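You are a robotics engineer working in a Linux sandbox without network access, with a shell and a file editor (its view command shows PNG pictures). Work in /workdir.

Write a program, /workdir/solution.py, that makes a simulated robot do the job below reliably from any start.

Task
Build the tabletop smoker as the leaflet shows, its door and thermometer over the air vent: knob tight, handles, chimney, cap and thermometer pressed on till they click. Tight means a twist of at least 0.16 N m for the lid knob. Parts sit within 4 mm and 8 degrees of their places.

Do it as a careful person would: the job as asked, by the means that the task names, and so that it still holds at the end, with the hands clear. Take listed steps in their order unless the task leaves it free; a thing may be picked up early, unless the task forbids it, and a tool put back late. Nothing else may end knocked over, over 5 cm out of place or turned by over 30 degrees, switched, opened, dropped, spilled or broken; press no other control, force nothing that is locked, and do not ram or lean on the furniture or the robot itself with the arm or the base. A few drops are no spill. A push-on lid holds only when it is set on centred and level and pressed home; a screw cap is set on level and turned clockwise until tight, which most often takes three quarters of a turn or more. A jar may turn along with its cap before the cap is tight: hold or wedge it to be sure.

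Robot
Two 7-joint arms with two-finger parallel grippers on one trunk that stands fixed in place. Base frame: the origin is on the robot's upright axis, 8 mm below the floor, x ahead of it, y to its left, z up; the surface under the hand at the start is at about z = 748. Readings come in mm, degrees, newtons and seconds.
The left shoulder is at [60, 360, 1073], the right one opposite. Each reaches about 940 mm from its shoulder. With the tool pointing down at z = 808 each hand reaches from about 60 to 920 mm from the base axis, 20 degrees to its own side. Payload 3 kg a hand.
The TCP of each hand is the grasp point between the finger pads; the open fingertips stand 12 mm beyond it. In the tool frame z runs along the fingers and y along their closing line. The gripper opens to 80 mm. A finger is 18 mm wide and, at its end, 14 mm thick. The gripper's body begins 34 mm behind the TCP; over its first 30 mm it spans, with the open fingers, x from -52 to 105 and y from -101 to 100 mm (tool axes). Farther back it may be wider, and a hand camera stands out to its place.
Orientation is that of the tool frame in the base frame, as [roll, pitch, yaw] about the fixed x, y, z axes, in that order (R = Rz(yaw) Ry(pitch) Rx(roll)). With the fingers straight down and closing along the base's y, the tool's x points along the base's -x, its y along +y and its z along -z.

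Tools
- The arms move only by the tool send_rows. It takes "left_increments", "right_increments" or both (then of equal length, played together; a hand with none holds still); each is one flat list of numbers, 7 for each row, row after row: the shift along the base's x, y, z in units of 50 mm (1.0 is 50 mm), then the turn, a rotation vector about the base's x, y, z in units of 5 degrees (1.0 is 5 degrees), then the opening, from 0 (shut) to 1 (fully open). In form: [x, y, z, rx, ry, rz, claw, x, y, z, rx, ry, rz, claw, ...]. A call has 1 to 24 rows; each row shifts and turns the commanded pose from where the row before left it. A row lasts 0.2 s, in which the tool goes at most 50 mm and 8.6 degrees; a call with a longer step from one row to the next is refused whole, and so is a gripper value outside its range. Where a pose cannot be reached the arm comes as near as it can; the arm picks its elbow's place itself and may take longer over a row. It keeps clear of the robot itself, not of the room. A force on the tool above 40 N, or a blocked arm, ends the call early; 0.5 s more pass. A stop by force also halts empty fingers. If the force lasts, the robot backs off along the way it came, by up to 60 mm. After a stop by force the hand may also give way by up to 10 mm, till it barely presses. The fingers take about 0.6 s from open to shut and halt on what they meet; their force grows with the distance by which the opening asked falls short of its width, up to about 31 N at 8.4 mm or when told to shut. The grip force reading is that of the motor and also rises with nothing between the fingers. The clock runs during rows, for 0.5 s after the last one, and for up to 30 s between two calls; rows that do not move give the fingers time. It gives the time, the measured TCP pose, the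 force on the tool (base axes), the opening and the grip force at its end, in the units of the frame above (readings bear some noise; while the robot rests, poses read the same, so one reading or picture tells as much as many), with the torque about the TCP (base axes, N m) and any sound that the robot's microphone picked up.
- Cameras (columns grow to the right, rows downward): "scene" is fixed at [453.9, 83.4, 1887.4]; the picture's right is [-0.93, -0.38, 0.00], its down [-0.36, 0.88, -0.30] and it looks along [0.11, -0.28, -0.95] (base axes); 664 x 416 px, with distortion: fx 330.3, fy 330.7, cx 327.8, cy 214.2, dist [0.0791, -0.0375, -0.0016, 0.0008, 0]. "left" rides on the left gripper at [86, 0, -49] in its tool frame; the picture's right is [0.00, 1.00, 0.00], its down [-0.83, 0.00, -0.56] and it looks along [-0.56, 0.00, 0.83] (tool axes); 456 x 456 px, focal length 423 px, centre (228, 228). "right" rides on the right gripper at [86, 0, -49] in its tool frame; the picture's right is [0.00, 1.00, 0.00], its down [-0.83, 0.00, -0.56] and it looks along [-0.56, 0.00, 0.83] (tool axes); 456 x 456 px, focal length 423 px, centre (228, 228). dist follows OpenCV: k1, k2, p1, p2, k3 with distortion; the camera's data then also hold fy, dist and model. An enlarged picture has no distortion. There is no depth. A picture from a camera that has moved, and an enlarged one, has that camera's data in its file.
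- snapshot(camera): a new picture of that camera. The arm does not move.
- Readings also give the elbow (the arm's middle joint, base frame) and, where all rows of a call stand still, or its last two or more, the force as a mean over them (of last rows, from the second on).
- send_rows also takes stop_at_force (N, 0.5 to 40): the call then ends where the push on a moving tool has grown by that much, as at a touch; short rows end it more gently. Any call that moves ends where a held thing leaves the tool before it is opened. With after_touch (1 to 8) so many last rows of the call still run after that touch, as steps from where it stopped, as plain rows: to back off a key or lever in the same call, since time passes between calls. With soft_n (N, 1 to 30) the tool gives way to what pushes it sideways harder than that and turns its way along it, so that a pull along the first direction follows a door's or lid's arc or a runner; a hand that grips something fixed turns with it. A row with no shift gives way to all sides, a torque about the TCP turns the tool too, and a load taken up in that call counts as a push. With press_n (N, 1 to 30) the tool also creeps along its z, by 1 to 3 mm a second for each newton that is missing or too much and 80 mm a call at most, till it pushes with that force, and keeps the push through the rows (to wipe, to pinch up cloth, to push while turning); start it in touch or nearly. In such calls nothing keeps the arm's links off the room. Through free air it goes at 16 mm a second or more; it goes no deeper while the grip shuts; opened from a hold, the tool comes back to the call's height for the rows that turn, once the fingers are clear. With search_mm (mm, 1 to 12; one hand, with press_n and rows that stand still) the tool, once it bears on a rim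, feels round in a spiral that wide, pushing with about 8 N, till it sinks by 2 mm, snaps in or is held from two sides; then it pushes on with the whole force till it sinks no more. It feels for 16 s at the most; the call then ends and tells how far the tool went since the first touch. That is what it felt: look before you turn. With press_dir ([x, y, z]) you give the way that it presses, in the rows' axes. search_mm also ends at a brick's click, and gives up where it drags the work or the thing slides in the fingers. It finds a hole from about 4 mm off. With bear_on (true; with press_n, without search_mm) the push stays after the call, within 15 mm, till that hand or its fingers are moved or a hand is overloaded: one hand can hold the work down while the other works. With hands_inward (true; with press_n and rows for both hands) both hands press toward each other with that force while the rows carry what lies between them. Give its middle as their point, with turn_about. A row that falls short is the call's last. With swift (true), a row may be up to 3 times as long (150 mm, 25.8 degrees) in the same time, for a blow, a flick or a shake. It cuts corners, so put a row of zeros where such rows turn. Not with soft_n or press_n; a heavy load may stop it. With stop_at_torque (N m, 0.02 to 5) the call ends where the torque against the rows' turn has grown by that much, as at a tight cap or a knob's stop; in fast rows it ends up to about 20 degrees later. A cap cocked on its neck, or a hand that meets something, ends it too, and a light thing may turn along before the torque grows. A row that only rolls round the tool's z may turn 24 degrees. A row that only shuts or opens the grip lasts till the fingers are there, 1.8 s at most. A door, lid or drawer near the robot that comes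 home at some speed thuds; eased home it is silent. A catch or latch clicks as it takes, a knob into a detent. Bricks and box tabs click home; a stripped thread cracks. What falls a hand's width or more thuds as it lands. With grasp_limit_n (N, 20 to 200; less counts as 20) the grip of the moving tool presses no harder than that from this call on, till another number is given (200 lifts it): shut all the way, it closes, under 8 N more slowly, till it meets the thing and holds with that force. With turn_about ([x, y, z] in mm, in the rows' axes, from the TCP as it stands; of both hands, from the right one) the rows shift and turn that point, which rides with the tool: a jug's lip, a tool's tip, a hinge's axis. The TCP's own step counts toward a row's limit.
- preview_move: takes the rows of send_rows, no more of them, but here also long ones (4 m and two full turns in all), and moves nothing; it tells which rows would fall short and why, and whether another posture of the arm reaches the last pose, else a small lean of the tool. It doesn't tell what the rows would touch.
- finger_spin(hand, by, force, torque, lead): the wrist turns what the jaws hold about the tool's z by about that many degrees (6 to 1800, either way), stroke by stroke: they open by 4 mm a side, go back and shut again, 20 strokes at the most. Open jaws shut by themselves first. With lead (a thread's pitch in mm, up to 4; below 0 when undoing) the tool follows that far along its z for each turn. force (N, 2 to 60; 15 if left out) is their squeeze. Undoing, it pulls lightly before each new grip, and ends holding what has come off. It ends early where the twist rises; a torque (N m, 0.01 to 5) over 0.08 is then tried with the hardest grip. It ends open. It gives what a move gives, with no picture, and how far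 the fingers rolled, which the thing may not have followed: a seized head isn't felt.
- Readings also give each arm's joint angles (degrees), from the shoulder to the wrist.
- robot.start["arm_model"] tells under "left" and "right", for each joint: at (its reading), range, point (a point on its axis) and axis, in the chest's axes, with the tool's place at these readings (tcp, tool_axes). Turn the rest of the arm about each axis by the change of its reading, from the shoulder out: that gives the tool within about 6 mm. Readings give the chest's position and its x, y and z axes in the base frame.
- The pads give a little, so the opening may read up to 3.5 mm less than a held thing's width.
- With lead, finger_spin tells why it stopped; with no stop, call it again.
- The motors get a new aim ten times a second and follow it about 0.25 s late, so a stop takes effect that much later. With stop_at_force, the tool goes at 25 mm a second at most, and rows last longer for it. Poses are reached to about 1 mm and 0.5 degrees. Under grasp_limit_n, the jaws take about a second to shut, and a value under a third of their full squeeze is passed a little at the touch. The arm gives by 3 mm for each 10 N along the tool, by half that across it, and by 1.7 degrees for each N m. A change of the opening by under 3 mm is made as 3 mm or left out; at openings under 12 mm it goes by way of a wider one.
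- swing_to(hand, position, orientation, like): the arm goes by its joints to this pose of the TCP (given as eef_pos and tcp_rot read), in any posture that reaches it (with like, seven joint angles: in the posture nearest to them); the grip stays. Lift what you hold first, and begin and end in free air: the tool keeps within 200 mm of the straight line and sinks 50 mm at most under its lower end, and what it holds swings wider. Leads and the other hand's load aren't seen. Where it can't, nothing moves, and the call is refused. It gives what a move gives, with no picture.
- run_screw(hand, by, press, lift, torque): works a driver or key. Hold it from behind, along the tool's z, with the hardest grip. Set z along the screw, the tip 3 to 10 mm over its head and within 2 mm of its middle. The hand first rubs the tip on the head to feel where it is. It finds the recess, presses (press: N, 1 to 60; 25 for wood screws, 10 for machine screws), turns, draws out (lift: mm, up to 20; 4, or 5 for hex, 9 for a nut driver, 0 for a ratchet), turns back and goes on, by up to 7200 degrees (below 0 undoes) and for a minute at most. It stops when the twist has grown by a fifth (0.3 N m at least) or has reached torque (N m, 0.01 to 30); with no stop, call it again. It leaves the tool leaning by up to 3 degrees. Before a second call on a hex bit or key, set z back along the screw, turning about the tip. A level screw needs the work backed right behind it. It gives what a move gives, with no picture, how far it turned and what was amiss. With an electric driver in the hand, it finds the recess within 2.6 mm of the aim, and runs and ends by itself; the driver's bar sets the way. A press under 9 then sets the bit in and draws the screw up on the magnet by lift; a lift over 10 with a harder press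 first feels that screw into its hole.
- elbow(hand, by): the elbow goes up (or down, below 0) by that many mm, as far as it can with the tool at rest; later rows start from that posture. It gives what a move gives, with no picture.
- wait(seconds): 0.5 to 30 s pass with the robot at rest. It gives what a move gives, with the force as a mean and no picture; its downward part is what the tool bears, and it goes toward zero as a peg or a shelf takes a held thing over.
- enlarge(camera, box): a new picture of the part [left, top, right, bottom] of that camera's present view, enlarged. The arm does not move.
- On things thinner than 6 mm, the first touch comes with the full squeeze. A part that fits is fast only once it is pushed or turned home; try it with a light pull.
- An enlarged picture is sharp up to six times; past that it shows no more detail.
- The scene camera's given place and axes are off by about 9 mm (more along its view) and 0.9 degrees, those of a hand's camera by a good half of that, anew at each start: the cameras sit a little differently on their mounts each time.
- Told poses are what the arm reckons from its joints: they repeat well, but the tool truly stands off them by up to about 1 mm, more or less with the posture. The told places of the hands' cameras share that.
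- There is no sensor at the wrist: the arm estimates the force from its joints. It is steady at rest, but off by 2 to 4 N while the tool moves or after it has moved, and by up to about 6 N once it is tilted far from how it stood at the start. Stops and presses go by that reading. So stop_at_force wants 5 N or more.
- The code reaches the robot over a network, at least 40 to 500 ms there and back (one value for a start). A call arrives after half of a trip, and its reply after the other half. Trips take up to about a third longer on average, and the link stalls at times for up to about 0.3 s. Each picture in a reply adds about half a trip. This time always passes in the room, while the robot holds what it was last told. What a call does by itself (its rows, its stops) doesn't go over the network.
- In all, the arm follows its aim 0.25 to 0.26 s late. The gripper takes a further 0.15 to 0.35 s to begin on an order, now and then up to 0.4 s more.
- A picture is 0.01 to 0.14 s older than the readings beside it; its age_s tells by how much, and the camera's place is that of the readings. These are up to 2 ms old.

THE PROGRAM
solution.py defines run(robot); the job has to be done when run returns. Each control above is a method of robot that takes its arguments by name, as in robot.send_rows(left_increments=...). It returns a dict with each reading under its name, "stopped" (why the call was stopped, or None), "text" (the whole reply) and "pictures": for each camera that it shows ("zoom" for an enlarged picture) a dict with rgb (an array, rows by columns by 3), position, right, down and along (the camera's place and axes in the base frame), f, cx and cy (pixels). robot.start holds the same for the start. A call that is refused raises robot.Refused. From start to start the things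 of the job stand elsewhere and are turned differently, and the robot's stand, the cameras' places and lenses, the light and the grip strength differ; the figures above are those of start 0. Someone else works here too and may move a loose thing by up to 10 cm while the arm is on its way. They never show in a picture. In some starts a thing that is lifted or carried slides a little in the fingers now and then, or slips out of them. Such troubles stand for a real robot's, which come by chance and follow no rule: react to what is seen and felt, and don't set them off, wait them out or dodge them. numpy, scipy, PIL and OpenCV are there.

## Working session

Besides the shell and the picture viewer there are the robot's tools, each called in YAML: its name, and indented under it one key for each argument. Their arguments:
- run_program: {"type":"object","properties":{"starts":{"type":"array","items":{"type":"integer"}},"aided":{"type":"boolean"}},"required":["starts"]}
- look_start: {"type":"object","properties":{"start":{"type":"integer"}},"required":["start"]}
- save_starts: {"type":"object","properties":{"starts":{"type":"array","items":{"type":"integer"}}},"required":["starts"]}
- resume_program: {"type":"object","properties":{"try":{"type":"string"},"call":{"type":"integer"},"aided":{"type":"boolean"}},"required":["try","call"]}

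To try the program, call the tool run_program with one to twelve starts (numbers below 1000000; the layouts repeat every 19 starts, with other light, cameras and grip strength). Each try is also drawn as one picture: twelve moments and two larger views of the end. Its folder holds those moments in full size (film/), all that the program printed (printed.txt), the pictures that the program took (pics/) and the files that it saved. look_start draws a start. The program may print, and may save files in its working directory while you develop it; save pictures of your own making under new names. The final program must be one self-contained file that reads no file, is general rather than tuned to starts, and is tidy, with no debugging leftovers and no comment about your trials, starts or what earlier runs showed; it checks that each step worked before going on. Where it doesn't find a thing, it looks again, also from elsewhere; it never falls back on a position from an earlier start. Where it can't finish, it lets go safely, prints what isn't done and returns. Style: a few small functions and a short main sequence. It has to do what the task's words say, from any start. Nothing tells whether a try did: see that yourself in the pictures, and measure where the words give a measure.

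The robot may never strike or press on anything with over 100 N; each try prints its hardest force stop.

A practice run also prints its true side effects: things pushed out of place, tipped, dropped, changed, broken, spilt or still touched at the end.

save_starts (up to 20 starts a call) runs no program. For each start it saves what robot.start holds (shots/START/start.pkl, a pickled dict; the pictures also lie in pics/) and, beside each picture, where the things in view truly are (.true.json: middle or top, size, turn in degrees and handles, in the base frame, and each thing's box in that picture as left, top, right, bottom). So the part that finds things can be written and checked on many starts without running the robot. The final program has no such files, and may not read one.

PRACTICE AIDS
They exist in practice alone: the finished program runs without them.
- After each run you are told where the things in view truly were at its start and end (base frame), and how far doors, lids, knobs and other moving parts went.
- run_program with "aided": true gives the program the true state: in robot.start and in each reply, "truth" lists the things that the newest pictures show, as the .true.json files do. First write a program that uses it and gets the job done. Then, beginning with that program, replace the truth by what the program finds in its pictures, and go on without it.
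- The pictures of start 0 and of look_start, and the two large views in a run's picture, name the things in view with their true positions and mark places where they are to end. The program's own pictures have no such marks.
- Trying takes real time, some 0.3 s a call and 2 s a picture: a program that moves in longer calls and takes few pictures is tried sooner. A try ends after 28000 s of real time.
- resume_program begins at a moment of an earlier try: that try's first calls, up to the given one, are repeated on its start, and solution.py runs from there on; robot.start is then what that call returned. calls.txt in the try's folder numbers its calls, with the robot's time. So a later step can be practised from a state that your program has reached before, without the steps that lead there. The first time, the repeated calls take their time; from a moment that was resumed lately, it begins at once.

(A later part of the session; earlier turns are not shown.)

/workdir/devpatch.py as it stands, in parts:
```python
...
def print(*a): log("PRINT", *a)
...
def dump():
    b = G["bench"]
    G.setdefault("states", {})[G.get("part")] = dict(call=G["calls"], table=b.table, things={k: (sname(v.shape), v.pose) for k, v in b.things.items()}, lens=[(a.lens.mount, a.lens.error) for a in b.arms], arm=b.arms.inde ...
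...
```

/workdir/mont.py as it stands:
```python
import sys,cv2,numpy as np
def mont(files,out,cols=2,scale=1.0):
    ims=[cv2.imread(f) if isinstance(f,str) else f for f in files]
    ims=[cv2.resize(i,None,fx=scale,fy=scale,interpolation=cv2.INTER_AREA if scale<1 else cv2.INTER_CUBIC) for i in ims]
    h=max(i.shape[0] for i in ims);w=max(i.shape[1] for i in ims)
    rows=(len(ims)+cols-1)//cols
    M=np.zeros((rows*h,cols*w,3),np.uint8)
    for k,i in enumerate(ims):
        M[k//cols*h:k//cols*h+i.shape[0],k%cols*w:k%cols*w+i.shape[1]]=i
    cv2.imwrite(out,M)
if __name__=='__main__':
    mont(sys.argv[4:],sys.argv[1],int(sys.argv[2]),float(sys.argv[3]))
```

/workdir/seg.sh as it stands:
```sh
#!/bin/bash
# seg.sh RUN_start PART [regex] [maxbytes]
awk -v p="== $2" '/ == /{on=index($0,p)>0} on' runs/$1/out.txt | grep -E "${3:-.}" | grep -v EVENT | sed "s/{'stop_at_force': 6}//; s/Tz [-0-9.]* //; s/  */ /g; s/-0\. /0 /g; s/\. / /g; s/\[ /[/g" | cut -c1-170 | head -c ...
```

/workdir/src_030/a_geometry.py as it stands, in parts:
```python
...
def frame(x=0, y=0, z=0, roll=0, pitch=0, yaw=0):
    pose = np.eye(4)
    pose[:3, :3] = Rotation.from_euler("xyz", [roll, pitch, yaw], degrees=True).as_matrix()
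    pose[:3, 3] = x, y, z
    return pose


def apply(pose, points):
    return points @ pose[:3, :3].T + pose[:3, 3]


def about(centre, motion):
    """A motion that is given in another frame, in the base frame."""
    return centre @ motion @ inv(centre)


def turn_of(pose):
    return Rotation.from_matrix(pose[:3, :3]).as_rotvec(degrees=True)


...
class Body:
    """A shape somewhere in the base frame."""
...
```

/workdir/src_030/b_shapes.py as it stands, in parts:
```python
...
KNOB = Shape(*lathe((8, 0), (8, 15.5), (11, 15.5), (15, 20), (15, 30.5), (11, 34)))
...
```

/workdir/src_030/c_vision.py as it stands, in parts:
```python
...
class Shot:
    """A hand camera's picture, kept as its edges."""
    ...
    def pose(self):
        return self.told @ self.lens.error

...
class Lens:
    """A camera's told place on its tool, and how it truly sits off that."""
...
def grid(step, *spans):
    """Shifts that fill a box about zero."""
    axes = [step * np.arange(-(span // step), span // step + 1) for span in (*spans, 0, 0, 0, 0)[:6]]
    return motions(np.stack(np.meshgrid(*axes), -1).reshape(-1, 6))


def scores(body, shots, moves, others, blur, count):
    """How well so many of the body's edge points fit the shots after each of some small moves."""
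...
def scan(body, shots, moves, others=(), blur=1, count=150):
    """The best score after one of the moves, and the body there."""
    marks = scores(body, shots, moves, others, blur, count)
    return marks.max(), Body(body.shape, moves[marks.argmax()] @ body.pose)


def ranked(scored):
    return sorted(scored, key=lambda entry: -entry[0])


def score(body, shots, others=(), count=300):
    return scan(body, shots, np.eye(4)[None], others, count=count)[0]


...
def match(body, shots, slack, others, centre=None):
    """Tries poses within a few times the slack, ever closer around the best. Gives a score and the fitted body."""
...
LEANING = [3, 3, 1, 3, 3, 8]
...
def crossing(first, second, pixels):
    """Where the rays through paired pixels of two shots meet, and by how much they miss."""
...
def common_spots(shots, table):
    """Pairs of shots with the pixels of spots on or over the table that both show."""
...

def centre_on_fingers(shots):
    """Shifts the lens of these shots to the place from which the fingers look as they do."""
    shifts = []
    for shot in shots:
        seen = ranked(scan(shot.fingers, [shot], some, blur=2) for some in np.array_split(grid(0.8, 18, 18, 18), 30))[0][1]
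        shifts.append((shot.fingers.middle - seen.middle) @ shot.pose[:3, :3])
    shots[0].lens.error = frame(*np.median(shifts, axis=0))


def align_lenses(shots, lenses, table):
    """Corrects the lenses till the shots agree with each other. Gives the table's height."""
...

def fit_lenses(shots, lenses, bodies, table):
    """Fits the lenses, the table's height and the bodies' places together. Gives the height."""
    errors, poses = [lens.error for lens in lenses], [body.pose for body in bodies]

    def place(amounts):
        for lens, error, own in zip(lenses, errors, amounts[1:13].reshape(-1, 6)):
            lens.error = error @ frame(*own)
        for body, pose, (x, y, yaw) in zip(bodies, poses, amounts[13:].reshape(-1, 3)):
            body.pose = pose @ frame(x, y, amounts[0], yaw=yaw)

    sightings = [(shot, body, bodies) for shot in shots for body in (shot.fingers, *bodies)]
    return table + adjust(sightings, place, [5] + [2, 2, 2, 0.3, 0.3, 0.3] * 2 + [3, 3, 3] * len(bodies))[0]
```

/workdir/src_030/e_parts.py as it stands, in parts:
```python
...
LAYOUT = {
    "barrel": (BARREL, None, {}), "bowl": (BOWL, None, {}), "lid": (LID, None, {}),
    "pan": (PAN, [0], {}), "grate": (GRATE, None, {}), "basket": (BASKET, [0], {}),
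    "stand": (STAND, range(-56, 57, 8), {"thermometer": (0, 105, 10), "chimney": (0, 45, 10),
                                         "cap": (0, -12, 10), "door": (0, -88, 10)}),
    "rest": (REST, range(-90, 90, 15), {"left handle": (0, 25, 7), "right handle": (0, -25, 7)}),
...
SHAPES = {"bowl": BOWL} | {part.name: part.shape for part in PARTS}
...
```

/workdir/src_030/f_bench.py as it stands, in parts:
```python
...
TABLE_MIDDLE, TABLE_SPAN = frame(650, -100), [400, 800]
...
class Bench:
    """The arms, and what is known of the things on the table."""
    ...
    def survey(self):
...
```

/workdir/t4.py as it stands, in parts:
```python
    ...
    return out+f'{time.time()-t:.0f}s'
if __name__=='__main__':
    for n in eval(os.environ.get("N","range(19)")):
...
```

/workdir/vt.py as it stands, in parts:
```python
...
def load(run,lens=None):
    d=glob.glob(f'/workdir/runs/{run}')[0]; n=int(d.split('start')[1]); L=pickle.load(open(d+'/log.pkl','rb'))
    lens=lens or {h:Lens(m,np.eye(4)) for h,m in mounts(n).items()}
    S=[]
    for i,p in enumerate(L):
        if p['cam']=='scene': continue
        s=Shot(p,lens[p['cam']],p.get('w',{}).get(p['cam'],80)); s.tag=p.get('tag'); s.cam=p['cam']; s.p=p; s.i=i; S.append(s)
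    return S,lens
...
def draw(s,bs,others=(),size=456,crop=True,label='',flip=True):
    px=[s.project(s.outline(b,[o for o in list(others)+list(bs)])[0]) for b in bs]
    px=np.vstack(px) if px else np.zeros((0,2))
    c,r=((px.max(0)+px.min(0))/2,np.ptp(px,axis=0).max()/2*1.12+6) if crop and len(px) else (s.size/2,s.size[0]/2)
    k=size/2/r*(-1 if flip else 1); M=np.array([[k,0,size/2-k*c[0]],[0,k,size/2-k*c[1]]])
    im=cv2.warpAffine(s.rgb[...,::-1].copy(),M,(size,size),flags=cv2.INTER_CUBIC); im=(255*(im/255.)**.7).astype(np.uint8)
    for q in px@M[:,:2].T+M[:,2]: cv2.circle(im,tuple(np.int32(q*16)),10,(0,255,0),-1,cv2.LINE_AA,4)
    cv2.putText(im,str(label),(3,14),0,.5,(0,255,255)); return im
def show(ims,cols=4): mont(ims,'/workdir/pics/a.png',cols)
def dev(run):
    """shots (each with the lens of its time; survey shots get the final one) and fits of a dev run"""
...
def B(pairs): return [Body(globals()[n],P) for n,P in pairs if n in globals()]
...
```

View /workdir/pics/a.png

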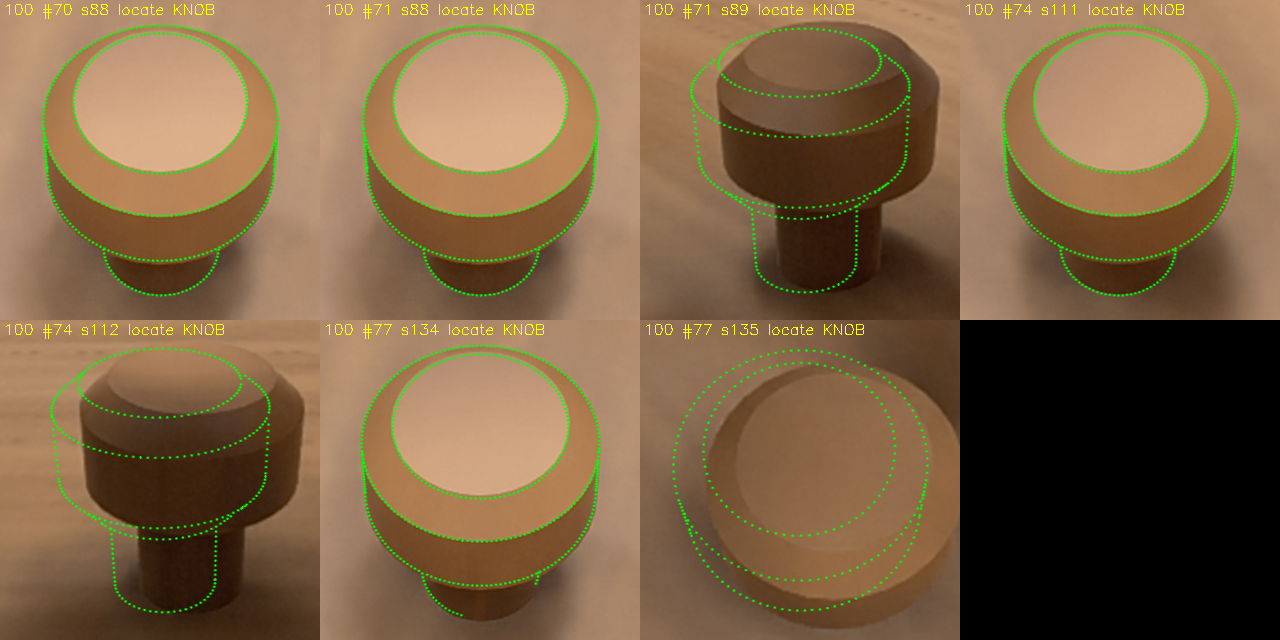

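```bash
cd /workdir && export OMP_NUM_THREADS=1 OPENBLAS_NUM_THREADS=1 && tail -c 1200 vt.py; nproc; cat > c1.py <<'EOF'
from vt import *
run=sys.argv[1]
S,D=dev(run)
P=D['shots']
lens={h:Lens(next(p['mount'] for p in P if p['cam']==h),np.eye(4)) for h in('left','right')}
sh=[Shot(p,lens[p['cam']],p['opening']) for p in P[:16]]
L=list(lens.values())
six=lambda P:np.r_[P[:3,3],turn_of(P)]
for l in L:
    own=[s for s in sh if s.lens is l]
    for shot in own:
        m,seen = ranked(scan(shot.fingers, [shot], some, blur=2) for some in np.array_split(grid(0.8, 18, 18, 18), 30))[0]
        print(round(m,2),(shot.fingers.middle - seen.middle) @ shot.pose[:3, :3])
    centre_on_fingers(own); print('centre',six(l.error))
ims=[draw(sh[i],[sh[i].fingers],size=600,label=f'centre {i}') for i in (0,8)]
for l in L: l.error=np.eye(4)
t=align_lenses(sh,L,740); print('align',t,[six(l.error) for l in L])
for h in lens: lens[h].error=[p['error'] for p in P if p['cam']==h][-1]
print('final',[six(l.error) for l in L])
ims+=[draw(sh[i],[sh[i].fingers],size=600,label=f'final {i}') for i in (0,8)]
show([im[200:400] for im in ims],2)
EOF
python3 c1.py 031_start100
```

```text
ns of its time; survey shots get the final one) and fits of a dev run"""
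    D=pickle.load(open(glob.glob(f'/workdir/runs/{run}')[0]+'/dev.pkl','rb'))
    class Lazy(dict):
        def __missing__(S,i):
            p=D['shots'][i]; e=p if p['things'] else next((q for q in D['shots'] if q['things'] and q['cam']==p['cam']),None)
            e=e['error'] if e else list(D['states'].values())[0]['lens'][p['cam']=='right'][1]
            s=Shot(p,Lens(p['mount'],e),p['opening']); s.p=p; s.i=i; s.tag=p['tag']; s.cam=p['cam']; s.things={k:Body(globals()[n],P) for k,(n,P) in p['things'].items()}; S[i]=s
            s.told=p.get('told',s.told)
            if p.get('holder'): s.blockers+=[Body(finger_shape(round(p['holder'][1])),p['holder'][0]),Body(WRIST,p['holder'][0])]
            return s
    return Lazy(),D
def B(pairs): return [Body(globals()[n],P) for n,P in pairs if n in globals()]
def zoom(s,bs,P,c,r,size=520):
    im=draw(s,bs,size=456*4,crop=False); q=(456-s.project(apply(P,np.array(c,float))))*4; k=r*4*s.focal/norm(apply(P,np.array(c,float))-s.pose[:3,3])
    M=np.array([[size/2/k,0,size/2-q[0]*size/2/k],[0,size/2/k,size/2-q[1]*size/2/k]]); return cv2.warpAffine(im,M,(size,size))
1
0.23 [-3.32  4.24  3.26]
0.23 [-4.02  4.13  2.41]
0.22 [-3.9   4.68  3.4 ]
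0.27 [-4.02  4.02  2.71]
0.24 [-4.03  4.22  2.38]
0.24 [-3.99  4.25  2.76]
0.21 [-4.    4.07  2.55]
0.29 [-4.02  4.35  3.12]
centre [-4.01  4.23  2.74  0.    0.    0.  ]
0.27 [ 2.88 -0.88 -3.74]
0.26 [ 2.4  -0.88 -3.28]
0.24 [ 2.78 -0.7  -3.68]
0.32 [ 2.8  -0.79 -2.97]
0.29 [ 2.39 -0.66 -2.82]
0.3 [ 2.4  -0.78 -3.49]
0.31 [ 2.39 -0.75 -3.32]
0.32 [ 2.4 -0.4 -2.5]
centre [ 2.4  -0.77 -3.3   0.    0.    0.  ]
align 740.8325011387772 [array([-3.21,  3.96,  2.62, -0.23, -0.46, -0.07]), array([-1.34, -2.  , -2.46,  0.17,  0.5 ,  0.19])]
final [array([-2.9 ,  4.07,  3.47, -0.15, -0.48, -0.02]), array([-3.35, -0.35, -3.21,  0.34,  0.72,  0.19])]
```

View /workdir/pics/a.png

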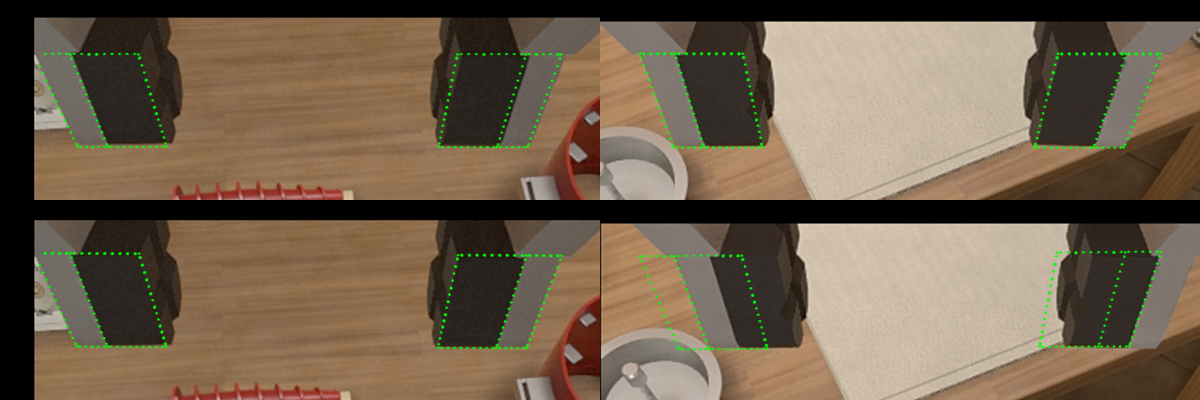

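```bash
cd /workdir && export OMP_NUM_THREADS=1 OPENBLAS_NUM_THREADS=1 && cat > c2.py <<'EOF'
"""cache survey shots, finger centring and SIFT pairs of the dev runs"""
from vt import *
import os
os.makedirs('sv',exist_ok=True)
for d in sorted(glob.glob('runs/02[569]_*')+glob.glob('runs/03*')):
    run=d[5:]
    if os.path.exists(f'sv/{run}.pkl') or not os.path.exists(d+'/dev.pkl'): continue
    S,D=dev(run); P=D['shots']
    lens={h:Lens(next(p['mount'] for p in P if p['cam']==h),np.eye(4)) for h in('left','right')}
    sh=[Shot(p,lens[p['cam']],p['opening']) for p in P[:16]]
    for l in lens.values(): centre_on_fingers([s for s in sh if s.lens is l])
    pairs=[(sh.index(a),sh.index(b),px) for a,b,px in common_spots(sh,740)]
    st=D['states']['basket']
    pickle.dump(dict(shots=P[:16],centre=[l.error for l in lens.values()],pairs=pairs,state=st),open(f'sv/{run}.pkl','wb'))
    print(run,len(pairs),sum(p[2].shape[1] for p in pairs),flush=True)
EOF
time python3 c2.py | tr '\n' ';'
```

```text
025_start22 48 1034;025_start23 50 1047;025_start24 53 972;025_start29 47 844;025_start30 41 1315;025_start34 42 870;025_start35 51 1214;025_start36 43 700;026_start21 38 614;026_start25 50 1051;026_start26 50 1043;026_start28 47 953;026_start31 43 787;026_start32 50 1002;026_start37 50 1001;026_start42 47 895;029_start1007 53 1116;029_start1015 34 612;029_start1018 39 838;029_start2027 54 1103;029_start2033 54 1358;029_start27 46 774;029_start32 48 949;029_start33 38 676;030_start1018 40 915;030_start2033 59 1353;030_start32 47 1006;030_start38 37 879;030_start39 50 1011;030_start40 51 1113;030_start43 47 937;030_start45 38 879;031_start100 53 1114;031_start101 46 1103;031_start102 41 927;031_start103 44 768;031_start104 48 911;031_start105 37 721;031_start106 41 1076;031_start107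 46 908;
real	3m19.332s
user	3m54.607s
sys	0m3.897s
```

```bash
cd /workdir && export OMP_NUM_THREADS=1 OPENBLAS_NUM_THREADS=1 && cat > c3.py <<'EOF'
from vt import *
six=lambda P:np.r_[P[:3,3],turn_of(P)]
def cached(f):
    C=pickle.load(open(f,'rb')); P=C['shots']
    lens={h:Lens(next(p['mount'] for p in P if p['cam']==h),np.eye(4)) for h in('left','right')}
    sh=[Shot(p,lens[p['cam']],p['opening']) for p in P]; L=list(lens.values())
    def cof(shots): shots[0].lens.error=C['centre'][L.index(shots[0].lens)] if 0 else C['centre'][shots[0].lens is L[1]]
    return C,sh,L,cof,lambda s,t:[(sh[a],sh[b],px) for a,b,px in C['pairs']]
def at_fingers(l,e,c):
    tip=apply(inv(l.mount),np.array([9,0,2.]))
    return apply(inv(e),tip)-apply(inv(c),tip)
if __name__=='__main__':
  import vt
  np.set_printoptions(precision=1,floatmode='fixed',sign=' ')
  for f in sorted(glob.glob('sv/*.pkl')):
    C,sh,L,vt.centre_on_fingers,vt.common_spots=cached(f)
    t=align_lenses(sh,L,740)
    print(f[3:-4].replace('_start',' ').ljust(9),f"{t-C['state']['table']:5.1f}",*[f"| {at_fingers(l,l.error,c)} {at_fingers(l,e,c)} rot {turn_of(l.error)-turn_of(e)}" for l,c,(m,e) in zip(L,C['centre'],C['state']['lens'])])
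EOF
time python3 c3.py
```

```text
025 22     -0.1 | [ 0.9 -0.4 -1.6] [ 0.4 -0.0 -0.5] rot [ 0.1  0.1 -0.0] | [-0.1 -0.2 -0.3] [ 0.3 -0.1 -0.3] rot [ 0.0 -0.1 -0.0]
025 23     -0.6 | [-0.7 -0.0 -1.8] [-0.3 -0.1  0.1] rot [ 0.0 -0.0 -0.1] | [-0.2 -0.1 -0.7] [-0.1  0.0 -0.3] rot [ 0.1 -0.0 -0.0]
025 24      0.5 | [ 0.1 -0.1 -0.0] [-0.0  0.1 -0.3] rot [-0.0  0.0 -0.1] | [-0.4  0.3 -0.3] [-0.3  0.1 -0.7] rot [-0.0 -0.0  0.0]
025 29     -0.1 | [ 0.6  0.2 -0.9] [ 0.0 -0.0 -0.1] rot [-0.0  0.1 -0.0] | [ 0.8 -0.3 -0.1] [-0.2 -0.1 -0.2] rot [ 0.0  0.1  0.0]
025 30      0.9 | [-0.2  0.1  0.1] [ 0.1 -0.0 -0.7] rot [-0.1 -0.1  0.1] | [-0.2 -0.0 -1.0] [-0.2  0.0 -0.2] rot [ 0.0 -0.0  0.1]
025 34     -0.4 | [ 0.8 -0.6 -1.6] [-0.0 -0.2 -0.8] rot [ 0.1  0.1  0.1] | [-0.1 -0.2 -0.8] [-0.0  0.1 -0.3] rot [ 0.1  0.0 -0.0]
025 35      1.9 | [-0.2  0.3 -3.0] [-0.3 -0.2 -0.6] rot [-0.0  0.0 -0.2] | [-0.1  1.1  1.7] [ 0.0  0.0  0.0] rot [-0.2 -0.0 -0.0]
025 36     -0.0 | [-0.2  0.1  0.0] [ 0.3  0.0 -0.1] rot [-0.0 -0.0 -0.0] | [ 0.2 -0.9 -0.8] [ 0.0 -0.1 -0.4] rot [ 0.1  0.0  0.0]
026 21      0.1 | [ 0.2 -0.5 -1.1] [-0.2 -0.1 -0.4] rot [ 0.0  0.1 -0.0] | [ 0.2  0.0  0.1] [ 0.0 -0.1 -0.3] rot [-0.0  0.1 -0.0]
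026 25      1.0 | [-0.9  0.4 -1.0] [-0.1 -0.1 -0.5] rot [-0.1 -0.0 -0.2] | [-0.1 -0.1 -0.3] [-0.2  0.0 -0.8] rot [-0.0 -0.0  0.0]
026 26      1.9 | [ 0.4 -0.1 -2.0] [ 0.1 -0.3 -1.4] rot [-0.1  0.1 -0.1] | [ -0.1   5.6 -17.0] [ -0.2   5.7 -19.3] rot [-0.0  0.0 -0.0]
026 28      0.4 | [-0.5 -0.1 -0.1] [-0.2  0.0 -0.3] rot [ 0.0 -0.0  0.0] | [-0.0 -0.0 -0.4] [-0.3 -0.2 -0.8] rot [-0.1  0.0  0.0]
026 31      0.5 | [ 0.1 -0.1 -7.8] [ 0.1  0.2 -8.3] rot [ 0.0  0.0 -0.1] | [-0.5  0.8  0.0] [-0.1 -0.1 -0.4] rot [-0.1 -0.1 -0.0]
026 32      0.3 | [ 0.1 -0.1  0.2] [-0.1 -0.0  0.1] rot [ 0.0  0.0 -0.0] | [-1.1 -0.8  0.3] [-0.1 -0.0 -0.4] rot [ 0.1 -0.1  0.0]
026 37     -0.5 | [ 0.1 -0.2 -1.3] [ 0.1 -0.1 -0.4] rot [ 0.0 -0.0  0.0] | [ 1.3 -0.5 -0.9] [ 0.4  0.1 -0.4] rot [ 0.1  0.1 -0.0]
026 42     -0.7 | [ 0.2  0.0 -0.6] [-0.0  0.2 -0.2] rot [ 0.0  0.1 -0.0] | [ 0.5 -0.1 -2.1] [-0.1 -0.2 -0.2] rot [ 0.0  0.1  0.0]
029 1007   -0.3 | [ 0.0  0.0 -1.8] [-0.1 -0.3 -0.4] rot [ 0.0  0.0 -0.1] | [ 0.2 -0.3  0.2] [ 0.0 -0.2 -0.9] rot [ 0.0 -0.0  0.0]
029 1015   -0.2 | [ 0.1 -0.1 -1.0] [ 0.4 -0.2 -0.7] rot [ 0.0 -0.0 -0.0] | [-0.1 -0.4 -1.7] [ 0.1 -0.1 -0.7] rot [ 0.1 -0.0 -0.1]
029 1018   -0.3 | [ 0.5  0.4 -1.2] [-0.3 -0.0 -0.4] rot [-0.0  0.1 -0.0] | [-0.6  0.0 -6.8] [-0.7  0.1 -6.3] rot [ 0.0  0.0 -0.0]
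029 2027    0.4 | [-0.0  0.2  0.1] [ 0.1  0.1 -0.1] rot [-0.0 -0.0 -0.0] | [ 1.5  0.3  0.1] [ 0.1 -0.2 -0.1] rot [-0.1  0.2  0.0]
029 2033   -0.2 | [-0.1  0.0 -0.9] [-0.1 -0.2 -0.4] rot [-0.0  0.0 -0.0] | [-0.1 -0.7 -1.5] [ 0.3 -0.1 -1.0] rot [ 0.1 -0.1  0.0]
029 27      0.3 | [-0.1 -0.2 -0.3] [-0.0  0.2 -0.0] rot [ 0.0 -0.0 -0.0] | [ 0.3  0.0 -0.2] [ 0.2 -0.1 -0.6] rot [-0.0  0.0 -0.0]
029 32      0.1 | [ 0.1 -0.4  0.1] [-0.1 -0.0  0.1] rot [ 0.0  0.0 -0.0] | [-0.0  0.1 -0.3] [-0.1 -0.0 -0.4] rot [-0.0 -0.0 -0.0]
029 33     -0.0 | [-0.4  0.3 -0.2] [-0.0 -0.0  0.1] rot [-0.0 -0.0  0.0] | [-0.5  0.5 -0.5] [-0.1 -0.2 -0.8] rot [-0.1 -0.0  0.0]
030 1018    0.4 | [-1.1 -0.8 -0.8] [-0.3 -0.0 -0.4] rot [ 0.1 -0.1 -0.0] | [-0.8 -0.2 -5.9] [-0.8 -0.1 -6.1] rot [ 0.0  0.0 -0.0]
030 2033   -0.3 | [-0.1 -0.2 -1.1] [-0.1 -0.2 -0.4] rot [ 0.0  0.0 -0.0] | [ 0.1 -1.1 -1.7] [ 0.3 -0.1 -0.9] rot [ 0.1 -0.1  0.1]
030 32      0.1 | [ 0.2 -0.2 -0.2] [ 0.1 -0.1 -0.3] rot [ 0.0  0.0 -0.0] | [-0.4  0.3  0.1] [-0.1  0.1 -0.3] rot [-0.0 -0.0 -0.0]
030 38      0.5 | [-0.1 -0.5 -0.4] [-0.2  0.1 -0.7] rot [ 0.0  0.0 -0.0] | [ 0.3 -0.0 -3.1] [ 0.3 -0.1 -3.0] rot [-0.0  0.0 -0.0]
030 39      0.0 | [-0.0 -0.1 -0.2] [-0.2  0.0 -0.3] rot [ 0.0  0.0 -0.0] | [ 1.2  0.1 -1.1] [ 0.2  0.3 -0.8] rot [ 0.0  0.1  0.0]
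030 40      0.3 | [-0.5  0.2 -1.2] [-0.5 -0.2 -0.2] rot [-0.1 -0.0  0.0] | [ 0.1  0.0 -0.1] [ 0.3 -0.1 -0.6] rot [-0.0 -0.0 -0.0]
030 43      3.7 | [-0.1 -0.2  0.0] [ 0.2 -0.0 -0.6] rot [ 0.0 -0.0 -0.0] | [-0.1  0.1 -1.6] [-0.3 -0.0 -0.4] rot [ 0.0  0.0 -0.0]
030 45      1.2 | [-0.1 -0.4  0.0] [-0.1  0.1 -0.1] rot [ 0.0  0.0 -0.1] | [ 0.9  1.1  0.1] [ 0.2  0.1 -0.4] rot [-0.1  0.1  0.0]
031 100     0.4 | [-0.2 -0.1  0.2] [-0.4 -0.0 -0.7] rot [-0.1  0.0 -0.0] | [ 3.1  1.5 -0.9] [ 4.8  0.1 -0.3] rot [-0.2 -0.2  0.0]
031 101     0.6 | [-0.4  0.2 -0.5] [ 0.0  0.0 -0.4] rot [-0.1 -0.0 -0.0] | [-1.1  0.4  0.8] [-0.1  0.2  0.0] rot [-0.0 -0.1  0.0]
031 102     0.5 | [-0.2 -0.3  0.2] [ 0.0  0.2 -0.1] rot [ 0.0 -0.1  0.1] | [ 0.2  0.1  0.2] [-0.3 -0.1 -0.1] rot [-0.0  0.0 -0.0]
031 103     2.5 | [ 0.5  0.8  0.4] [ 0.4 -0.1  0.2] rot [-0.1  0.0  0.0] | [ 0.3  0.0 -0.5] [-0.1 -0.0 -0.5] rot [ 0.0  0.0  0.0]
031 104    -0.0 | [ 0.9 -0.5 -1.0] [ 0.3 -0.3 -0.8] rot [ 0.0  0.1 -0.0] | [ 0.4  0.4 -0.5] [-0.4 -0.1 -0.5] rot [-0.1  0.1 -0.0]
031 105     0.6 | [ 0.8  0.1 -0.1] [ 0.4 -0.1 -0.3] rot [-0.0  0.0  0.0] | [-0.0 -0.2  0.1] [-0.1 -0.0 -0.3] rot [ 0.0  0.0 -0.0]
031 106     0.9 | [ 0.5  0.4  1.2] [ 0.2 -0.0  0.3] rot [-0.1  0.0  0.1] | [ 0.0  0.6 -1.2] [-0.1  0.2 -0.1] rot [-0.0 -0.0  0.1]
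031 107     0.1 | [ 0.2 -0.5 -0.7] [ 0.2  0.0 -0.3] rot [ 0.1  0.0  0.0] | [ 0.7 -0.6 -0.3] [ 0.2 -0.1 -0.1] rot [ 0.0  0.1 -0.0]
real	0m38.842s
user	0m38.544s
sys	0m0.162s
```

```bash
cd /workdir && export OMP_NUM_THREADS=1 OPENBLAS_NUM_THREADS=1 && cat > c4.py <<'EOF'
from c3 import *
np.set_printoptions(precision=1,floatmode='fixed',sign=' ')
def marks(shots,shifts,blur=2):
    return sum(np.concatenate([scores(s.fingers,[s],about(s.pose,some),(),blur,150) for some in np.array_split(shifts,1+len(shifts)//3000)]) for s in shots)/len(shots)
E=[]
for f in sorted(glob.glob('sv/*.pkl')):
    C,sh,L,_,_=cached(f); out=f[3:-4].replace('_start',' ').ljust(9)
    for l,c,(m,e) in zip(L,C['centre'],C['state']['lens']):
        own=[s for s in sh if s.lens is l]
        shifts=grid(0.8,15,15,30); shifts=shifts[np.round(shifts[:,2,3]/.8)%2==0]
        M=marks(own,shifts); l.error=inv(shifts[M.argmax()])
        far=norm((shifts-shifts[M.argmax()])[:,:3,3]*[1,1,.4],axis=1)>3
        out+=f" | {e[:3,3]} {at_fingers(l,e,l.error)} {M.max():.2f}/{M[far].max():.2f}"; E.append(six(e))
    print(out,flush=True)
print(np.std(E,0),abs(np.array(E)).max(0))
EOF
time python3 c4.py
```

```text
025 22    | [ 2.5  3.5  5.9] [ 0.4  0.3  0.2] 0.25/0.21 | [-1.3  0.5  3.9] [ 0.3 -0.5 -0.7] 0.24/0.19
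025 23    | [ 1.4 -3.1 -3.3] [ 0.4 -0.5 -0.1] 0.24/0.20 | [ 3.9  0.3 -4.4] [-0.1 -0.4 -0.4] 0.22/0.17
025 24    | [ 1.6 -0.7 -3.7] [-0.0 -0.2 -1.0] 0.25/0.19 | [ 4.2 -2.6  0.9] [-0.3 -0.1 -1.1] 0.24/0.20
025 29    | [ 0.4  0.9  9.8] [ 0.0 -0.1 -0.2] 0.19/0.16 | [  2.2  -2.1 -10.4] [-0.2 -0.2 -0.8] 0.28/0.22
025 30    | [ 0.8  0.8 -4.3] [ 0.1  0.2 -0.3] 0.27/0.20 | [  2.5   0.9  13.4] [-0.3 -0.2 -0.5] 0.15/0.14
025 34    | [ 1.9 -2.3  0.3] [-0.1 -0.3 -0.3] 0.24/0.19 | [ 2.1  1.0  1.8] [ 0.6 -0.4 -0.5] 0.23/0.18
025 35    | [-1.9 -4.7  3.3] [-0.3 -0.0 -0.5] 0.14/0.12 | [ 1.4 -3.6 10.8] [ 0.0  0.3  0.5] 0.14/0.12
025 36    | [ 3.1 -0.3 -8.2] [ 0.4 -0.4 -1.5] 0.22/0.19 | [ 3.6 -2.3 -3.0] [ 0.0  0.2  0.3] 0.26/0.19
026 21    | [  4.8  -1.4 -11.0] [-0.2  0.1  0.0] 0.26/0.19 | [-1.1 -1.4 -0.4] [-0.1 -0.3 -1.2] 0.24/0.19
026 25    | [ 4.3  1.8 -2.6] [-0.2  0.2 -0.4] 0.25/0.19 | [-1.8 -3.9  0.7] [-0.2 -0.2 -0.6] 0.18/0.14
026 26    | [ 3.1 -5.9 -5.7] [ 0.1  0.2 -0.6] 0.21/0.17 | [-1.8 -7.9 12.3] [  1.4   3.8 -23.8] 0.11/0.11
026 28    | [ 7.8  0.6 -1.9] [-0.2 -0.1  0.3] 0.26/0.20 | [ 0.2 -1.8 -4.0] [-0.3 -0.6 -1.1] 0.27/0.21
026 31    | [ 4.2 -0.9 14.9] [ 0.0  0.1 -0.5] 0.12/0.10 | [ 5.0 -1.6 10.5] [-0.1  0.2  0.6] 0.13/0.11
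026 32    | [-0.8 -0.0  8.7] [-0.1 -0.3 -0.5] 0.15/0.13 | [ 3.2  1.5 -3.6] [-0.1  0.4  0.3] 0.24/0.18
026 37    | [-3.3  0.3  2.3] [ 0.1 -0.3 -0.3] 0.28/0.22 | [ 1.9 -0.4  0.3] [ 0.4 -0.5 -0.3] 0.26/0.24
026 42    | [ 1.7  2.1 -0.3] [-0.4  0.0  0.4] 0.26/0.23 | [-4.5 -0.3  0.4] [-0.1  0.0 -0.7] 0.25/0.18
029 1007  | [-0.6  2.1 -5.1] [-0.4 -0.4 -1.4] 0.26/0.21 | [  0.1  -2.0 -12.3] [ 0.3  0.0 -0.3] 0.21/0.17
029 1015  | [ 3.2  0.5 -0.1] [ 0.4  0.3  0.1] 0.27/0.22 | [ 5.3 -0.8 -6.5] [ 0.1  0.3  0.3] 0.23/0.19
029 1018  | [ 2.0  6.0 -3.0] [-0.3  0.2 -0.5] 0.20/0.16 | [ 6.4 -2.0 11.4] [-1.8 -2.9 -6.6] 0.13/0.13
029 2027  | [ 3.8  3.4 -8.6] [ 0.1  0.1  0.7] 0.26/0.21 | [ 2.7  0.6  8.0] [ 0.1  0.0 -0.3] 0.18/0.14
029 2033  | [-4.4 -2.0 -0.8] [-0.1 -0.6 -0.7] 0.25/0.18 | [ 4.5 -6.2 -2.2] [ 0.4 -0.3 -0.6] 0.20/0.17
029 27    | [-2.1 -0.9 -2.5] [-0.0 -0.4 -0.5] 0.24/0.20 | [ 2.6 -0.4 -5.0] [ 0.2  0.2 -0.0] 0.25/0.20
029 32    | [-0.8  0.0  8.6] [-0.1 -0.3 -0.5] 0.15/0.13 | [ 3.1  1.5 -3.6] [-0.1  0.4  0.3] 0.24/0.18
029 33    | [ 1.8  2.5 -4.7] [-0.0 -0.5 -0.3] 0.25/0.19 | [-3.3 -0.5  3.7] [-0.0 -0.7 -0.7] 0.22/0.16
030 1018  | [ 2.0  6.0 -3.0] [-0.3  0.2 -0.4] 0.20/0.16 | [ 6.4 -2.1 11.4] [-1.8 -2.9 -6.6] 0.13/0.13
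030 2033  | [-4.4 -2.1 -0.8] [-0.1 -0.6 -0.7] 0.25/0.18 | [ 4.5 -6.2 -2.2] [ 0.4 -0.3 -0.7] 0.20/0.17
030 32    | [-0.8  0.0  8.6] [-0.1 -0.3 -0.5] 0.15/0.13 | [ 3.2  1.5 -3.6] [-0.1  0.4  0.3] 0.24/0.18
030 38    | [-0.5 -0.5  4.4] [-0.2  0.0 -0.9] 0.22/0.17 | [-1.8 -2.9 10.0] [-0.5 -0.2 -0.4] 0.12/0.12
030 39    | [ 4.9  6.3  8.7] [-0.4  0.0 -0.7] 0.24/0.19 | [-2.0  1.0 16.8] [ 0.2 -0.2 -0.8] 0.13/0.11
030 40    | [ 1.8 -5.1  4.3] [-0.5 -0.2 -1.3] 0.16/0.14 | [ 0.6  0.6 -5.6] [ 0.4  0.1 -0.8] 0.28/0.22
030 43    | [ -1.3   1.2 -11.2] [ 0.2 -0.1 -0.1] 0.24/0.20 | [ -2.3  -3.1 -10.5] [-0.3  0.2 -0.5] 0.22/0.16
030 45    | [ 2.3  4.3  2.9] [-0.1  0.3  0.4] 0.23/0.19 | [ 3.2  5.4 -4.2] [ 0.2 -0.3 -0.7] 0.28/0.22
031 100   | [-2.9  4.1  3.5] [-0.4 -0.3 -0.2] 0.24/0.19 | [-3.4 -0.4 -3.2] [ 4.8  0.1 -0.2] 0.29/0.21
031 101   | [ 1.4 -0.7 -1.4] [ 0.0 -0.1 -0.5] 0.28/0.22 | [ 1.8  0.9  6.6] [-0.2 -0.2 -0.5] 0.25/0.21
031 102   | [-0.7  0.0  3.1] [-0.4  0.3  0.3] 0.23/0.19 | [ 0.6 -0.6 -3.7] [-0.3 -0.1  0.5] 0.26/0.21
031 103   | [-0.2  2.4  4.9] [ 0.4  0.2  1.1] 0.18/0.16 | [  2.5  -3.5 -11.0] [-0.1 -0.4 -0.3] 0.25/0.21
031 104   | [ 0.3 -1.9 -6.4] [ 0.3 -0.2  0.2] 0.22/0.19 | [-1.6 -2.2 -3.8] [-0.4 -0.3 -1.4] 0.26/0.22
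031 105   | [ 0.8 -0.9  5.1] [ 0.4 -0.5 -0.4] 0.16/0.13 | [ 4.0  3.1  7.9] [-0.1 -0.1  0.2] 0.23/0.17
031 106   | [-3.4 -1.2  5.7] [ 0.2  0.0  0.5] 0.19/0.14 | [-8.0  4.2  6.1] [-0.2 -0.5 -1.1] 0.22/0.17
031 107   | [-2.8  0.9 -3.3] [ 0.3  0.3  0.3] 0.24/0.19 | [ 6.3 -1.7 10.7] [ 0.2 -0.3  0.7] 0.17/0.15
[ 3.0  2.8  6.8  0.3  0.4  0.4] [  8.0   7.9  16.8   0.8   0.8   1.0]
real	1m33.587s
user	1m32.486s
sys	0m0.289s
```

```bash
cd /workdir && export OMP_NUM_THREADS=1 OPENBLAS_NUM_THREADS=1 && cat ed.py && python3 - <<'EOF'
from ed import *
s=open('src/c_vision.py').read()
a=s.index('def centre_on_fingers'); b=s.index('def fit_lenses')
new='''def centre_on_fingers(lens, shots, span):
    """Shifts the lens, by the span at most, to the place from which the fingers look as they do."""
    def marks(shifts):
        return sum(scores(shot.fingers, [shot], about(shot.pose, shifts), (), blur=2, count=150)
                   for shot in shots if shot.lens is lens)

    shifts = grid(0.8, span, span, span)
    best = np.concatenate([marks(some) for some in np.array_split(shifts, 30)]).argmax()
    lens.error = lens.error @ inv(shifts[best])


def reconcile(lenses, pairs, slack):
    """Moves the lenses till the rays through paired pixels meet."""
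    def misses(amounts):
        for lens, error, own in zip(lenses, errors, amounts.reshape(-1, 6)):
            lens.error = error @ frame(*own * slack)
        return np.concatenate([amounts] + [miss * min(1, np.sqrt(30 / len(miss)))
                                           for miss in (crossing(*pair)[1] for pair in pairs)])

    errors, amounts = [lens.error for lens in lenses], np.zeros(6 * len(lenses))
    for scale in (8, 2, 0.7):
        amounts = least_squares(misses, amounts, loss="cauchy", f_scale=scale).x
    misses(amounts)


def align_lenses(shots, lenses, table):
    """Corrects the lenses till the shots agree with the fingers and each other. Gives the table's height."""
    pairs = []
    for span, shift in ((18, 0.7), (5, 0)):
        for lens in lenses:
            centre_on_fingers(lens, shots, span)
        pairs = pairs or common_spots(shots, table)
        reconcile(lenses, pairs, [shift] * 3 + [0.6] * 3)
    points, miss = (np.concatenate(part) for part in zip(*(crossing(*pair) for pair in pairs)))
    heights = points[(abs(miss) < 1.5) & (abs(points[:, 2] - table) < 35), 2]
    return heights[np.exp(-((heights - heights[:, None]) / 2) ** 2).sum(1).argmax()]


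'''
open('src/c_vision.py','w').write(s[:a]+new+s[b:])
EOF
cat > c5.py <<'EOF'
from c3 import *
import vt
np.set_printoptions(precision=1,floatmode='fixed',sign=' ')
for f in sorted(glob.glob('sv/*.pkl')):
    if len(sys.argv)>1 and not any(a in f for a in sys.argv[1:]): continue
    C,sh,L,_,vt.common_spots=cached(f)
    t=align_lenses(sh,L,740)
    print(f[3:-4].replace('_start',' ').ljust(9),f"{t-C['state']['table']:5.1f}",*[f"| {at_fingers(l,l.error,e)} rot {turn_of(l.error)-turn_of(e)}" for l,c,(m,e) in zip(L,C['centre'],C['state']['lens'])],flush=True)
EOF
time python3 c5.py
```

```text
def sub(f,a,b):
    import glob
    f=glob.glob(f'/workdir/src/{f}*')[0] if len(f)==1 else f
    s=open(f).read(); assert s.count(a)==1,(f,a,s.count(a)); open(f,'w').write(s.replace(a,b))
def redef(f,head,new):
    """replace the def/class starting with head (incl. indentation) by new text"""
    import glob,re
    f=glob.glob(f'/workdir/src/{f}*')[0] if len(f)==1 else f
    L=open(f).read().split('\n'); I=[i for i,l in enumerate(L) if l.lstrip().startswith(head)]; assert len(I)==1,(head,I)
    i=I[0]; ind=len(L[i])-len(L[i].lstrip()); j=i+1
    while j<len(L) and (not L[j].strip() or len(L[j])-len(L[j].lstrip())>ind): j+=1
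    k=j
    while not L[j-1].strip(): j-=1
    open(f,'w').write('\n'.join(L[:i]+(new.strip('\n').split('\n')+L[j:] if new else L[k:])))
025 22      0.4 | [-0.2 -0.4 -0.3] rot [ 0.0 -0.0 -0.0] | [ 0.2 -0.3 -0.1] rot [ 0.0  0.0 -0.0]
025 23      0.7 | [ 0.3  0.0 -0.2] rot [-0.0  0.1 -0.0] | [-0.1  0.0  0.3] rot [ 0.0 -0.0  0.0]
025 24     -0.0 | [ 0.1 -0.0 -0.3] rot [-0.0  0.0 -0.1] | [-0.1  0.3 -0.2] rot [-0.0 -0.0  0.0]
025 29      0.3 | [-0.1  0.2  0.1] rot [-0.0 -0.0 -0.0] | [ 0.3 -0.2  0.3] rot [ 0.0  0.0  0.0]
025 30      1.2 | [-0.3  0.3  0.5] rot [-0.1 -0.1  0.1] | [ 0.0  0.0 -0.1] rot [ 0.0 -0.0  0.1]
025 34      0.0 | [ 0.2  0.2 -0.1] rot [-0.0  0.0  0.1] | [-0.1 -0.2  0.1] rot [ 0.0  0.0 -0.0]
025 35      2.3 | [ 0.2  0.4  0.8] rot [-0.1  0.0 -0.1] | [-0.1  0.4  0.1] rot [-0.1 -0.0 -0.0]
025 36      0.4 | [ 0.1  0.3  0.5] rot [-0.1  0.0 -0.0] | [ 0.1 -0.2 -0.1] rot [ 0.0  0.0  0.0]
026 21      1.0 | [-0.2  0.2  1.1] rot [-0.1 -0.0  0.0] | [ 0.2  0.2  0.4] rot [-0.1  0.1 -0.0]
026 25      0.6 | [-0.1 -0.2 -0.5] rot [-0.0  0.1 -0.2] | [ 0.0  0.1 -0.4] rot [-0.0 -0.0  0.0]
026 26      1.6 | [ 0.4  0.1 -0.5] rot [-0.0  0.1 -0.1] | [ 0.3  0.5  0.8] rot [-0.1  0.0  0.1]
026 28      0.6 | [-0.3 -0.1  0.1] rot [-0.0 -0.0  0.0] | [ 0.2  0.3  1.0] rot [-0.1  0.0  0.0]
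026 31      0.5 | [-0.0  0.4  0.6] rot [-0.1  0.0 -0.1] | [-0.4  0.2  0.3] rot [-0.0 -0.1 -0.0]
026 32      0.3 | [ 0.2 -0.0 -0.0] rot [-0.0  0.0 -0.0] | [-0.3 -0.0  0.6] rot [-0.0 -0.0  0.0]
026 37      0.3 | [-0.0 -0.2 -0.1] rot [-0.0 -0.0  0.0] | [ 0.3  0.1  0.2] rot [-0.0  0.0 -0.0]
026 42      0.3 | [ 0.2 -0.1  0.3] rot [-0.0  0.1 -0.0] | [-0.1  0.0  0.6] rot [-0.0 -0.0  0.0]
029 1007    1.1 | [ 0.1  0.2  0.9] rot [-0.1  0.0 -0.0] | [ 0.2 -0.2  0.1] rot [-0.0 -0.0  0.0]
029 1015   -0.0 | [-0.2 -0.1 -0.2] rot [ 0.0 -0.0 -0.0] | [-0.2  0.0  0.9] rot [ 0.0 -0.0 -0.1]
029 1018    0.6 | [ 0.1  0.2  1.0] rot [-0.0  0.0  0.0] | [-0.4  0.2  0.4] rot [-0.0 -0.0 -0.0]
029 2027    0.5 | [-0.2  0.1  0.2] rot [-0.0 -0.0 -0.0] | [-0.0  0.4  0.4] rot [-0.1  0.0 -0.0]
029 2033    0.5 | [-0.0  0.2  0.4] rot [-0.0  0.0 -0.0] | [-0.4  0.2  0.4] rot [-0.0 -0.1  0.0]
029 27      0.3 | [-0.1 -0.1  0.0] rot [ 0.0 -0.0 -0.0] | [ 0.1  0.1  0.1] rot [-0.0  0.0 -0.0]
029 32     -0.0 | [ 0.1 -0.3 -0.2] rot [ 0.0  0.0 -0.0] | [ 0.1 -0.0 -0.1] rot [ 0.0 -0.0 -0.0]
029 33     -0.1 | [-0.3  0.2  0.9] rot [-0.0 -0.0  0.0] | [ 0.2 -0.1 -0.3] rot [ 0.0  0.0  0.0]
030 1018    0.5 | [-0.2  0.0  1.2] rot [-0.0 -0.0 -0.1] | [ 0.1 -0.1  0.2] rot [-0.0  0.0 -0.0]
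030 2033    0.9 | [-0.0 -0.1  0.3] rot [-0.0  0.0 -0.0] | [-0.3  0.2  0.9] rot [-0.1 -0.0  0.1]
030 32     -0.1 | [ 0.1  0.0 -0.2] rot [ 0.0  0.0 -0.0] | [-0.3  0.1  0.2] rot [ 0.0 -0.0 -0.0]
030 38      1.0 | [ 0.1  0.2  0.1] rot [-0.1  0.0 -0.0] | [-0.0  0.2  0.5] rot [-0.0  0.0 -0.0]
030 39      0.1 | [ 0.2 -0.1  0.2] rot [-0.0  0.0 -0.0] | [ 0.2  0.1 -0.3] rot [-0.0  0.0  0.0]
030 40      0.6 | [-0.0  0.3  0.5] rot [-0.1 -0.0  0.0] | [-0.3  0.1  0.3] rot [-0.0 -0.0 -0.0]
030 43      3.0 | [-0.4 -0.2 -0.1] rot [ 0.0 -0.1 -0.0] | [ 0.1  0.1  0.6] rot [ 0.0  0.0 -0.1]
030 45      1.7 | [ 0.0  0.1  0.7] rot [-0.1  0.0 -0.1] | [-0.0  0.4  1.1] rot [-0.1  0.0 -0.0]
031 100     0.9 | [ 0.2  0.0  0.3] rot [-0.1  0.0 -0.1] | [-4.4  0.0  0.2] rot [-0.0 -0.5 -0.0]
031 101     0.6 | [-0.4  0.2  0.6] rot [-0.1 -0.0 -0.0] | [-0.3  0.2 -0.0] rot [-0.0 -0.1  0.0]
031 102     0.9 | [-0.1  0.2  0.9] rot [-0.1 -0.0  0.1] | [ 0.4  0.2  0.3] rot [-0.0  0.0 -0.0]
031 103     1.0 | [ 0.0  0.0 -0.7] rot [-0.0  0.0  0.0] | [-0.3  0.3  0.6] rot [-0.0 -0.0  0.0]
031 104    -0.1 | [-0.1 -0.2 -0.2] rot [ 0.0 -0.0 -0.0] | [ 0.2 -0.1 -0.0] rot [-0.0  0.0 -0.0]
031 105     1.1 | [ 0.4  0.3  0.3] rot [-0.1  0.0  0.0] | [ 0.1 -0.1 -0.2] rot [ 0.0  0.0 -0.0]
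031 106     0.5 | [ 0.2  0.5  0.1] rot [-0.1  0.0  0.1] | [ 0.2 -0.3 -0.3] rot [ 0.0 -0.0  0.1]
031 107     1.0 | [ 0.0  0.0  1.3] rot [-0.0  0.0  0.0] | [-0.2  0.2 -0.2] rot [-0.1 -0.0  0.0]
real	4m1.069s
user	3m59.947s
sys	0m0.349s
```

```bash
cd /workdir && export OMP_NUM_THREADS=1 OPENBLAS_NUM_THREADS=1 && cat > c6.py <<'EOF'
from c3 import *
import vt
np.set_printoptions(precision=1,floatmode='fixed',sign=' ')
for f in sorted(glob.glob('sv/*.pkl')):
    if len(sys.argv)>1 and not any(a+'.' in f for a in sys.argv[1:]): continue
    C,sh,L,_,_=cached(f); t0=time.time()
    b=Bench.__new__(Bench); b.table,b.things,b.carriers=740,{},{}
    for name, (shape, _, riders) in LAYOUT.items():
        b.things[name] = Body(shape, TABLE_MIDDLE); b.things |= {rider: Body(SHAPES[rider], TABLE_MIDDLE @ frame(*at)) for rider, at in riders.items()}; b.carriers |= dict.fromkeys(riders, name)
    b.lost=set(b.things); b.arms=[type('A',(),dict(lens=l)) for l in L]; b.overview=lambda:sh
    b.survey()
    print(f[3:-4],f"{time.time()-t0:.0f}s {b.table-C['state']['table']:5.1f}",*[f"| {at_fingers(l,l.error,e)} rot {turn_of(l.error)-turn_of(e)}" for l,(m,e) in zip(L,C['state']['lens'])],'lost',b.lost,C['state']['lost'],
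      'max move',max((round(norm(b.things[k].pose[:3,3]-P[:3,3]),1),k) for k,(n,P) in C['state']['things'].items() if k not in b.lost),flush=True)
    if 'start100.' in f:
        S,D=dev('031_start100')
        for k in (71,74,77,80):
            F=D['fits'][k]; ss=[S[i] for i in F['shots']]
            for s in ss: s.lens=L[1]
            m,body=match(Body(KNOB,F['before']),ss,LEANING,B(F['others'])); print(k,round(m,2),body.middle,[round(score(body,[s]),2) for s in ss])
EOF
timeout 570 python3 c6.py start100 start26 start43 start35
```

```text
025_start35 166s   0.1 | [-0.0  0.0  0.0] rot [-0.0 -0.0 -0.0] | [ 0.0 -0.0 -0.0] rot [ 0.0 -0.0 -0.0] lost set() set() max move (np.float64(1.0), 'barrel')
026_start26 167s   0.2 | [-0.0  0.0  0.0] rot [-0.0 -0.0 -0.0] | [ 0.0 -0.0 -0.0] rot [ 0.0 -0.0  0.0] lost set() set() max move (np.float64(0.6), 'pan')
030_start43 180s  -0.0 | [-0.0 -0.0  0.0] rot [-0.0  0.0 -0.0] | [ 0.0 -0.0  0.0] rot [ 0.0 -0.0 -0.0] lost set() set() max move (np.float64(0.5), 'thermometer')
```

```bash
cd /workdir && export OMP_NUM_THREADS=1 OPENBLAS_NUM_THREADS=1 && timeout 570 python3 c6.py start100; for s in 101 102 103 104 105 106 107; do grep -E "thud|pop|crack" runs/031_start$s/out.txt | head -3 | cut -c1-160; done; ./seg.sh 031_start103 pan "choose|PRINT|IN " 900
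```

```text
031_start100 164s   0.1 | [ 0.0  0.0 -0.1] rot [ 0.0  0.0 -0.0] | [-4.9 -0.0  0.0] rot [ 0.0 -0.6 -0.1] lost set() set() max move (np.float64(1.7), 'door')
71 0.48 [ 767.9 -228.9  759.2] [np.float64(0.42), np.float64(0.42)]
74 0.48 [ 768.4 -228.5  759.6] [np.float64(0.43), np.float64(0.41)]
77 0.44 [ 767.9 -228.9  758.9] [np.float64(0.42), np.float64(0.34)]
80 0.41 [ 767.7 -228.9  758.9] [np.float64(0.42), np.float64(0.28)]
815|452 choose_grasp right grip 0 tilt 0 lean 0/0 final False seated False j3 0.2
904|483 PRINT pan: the pan had to be set down for another grasp
1017|548 choose_grasp left grip 1 tilt 0 lean 0/0 final True seated True j3 15.1
1115|590 insert IN pan [-0.3 -0.1 0.4 0.3 0.1 0 ]
```

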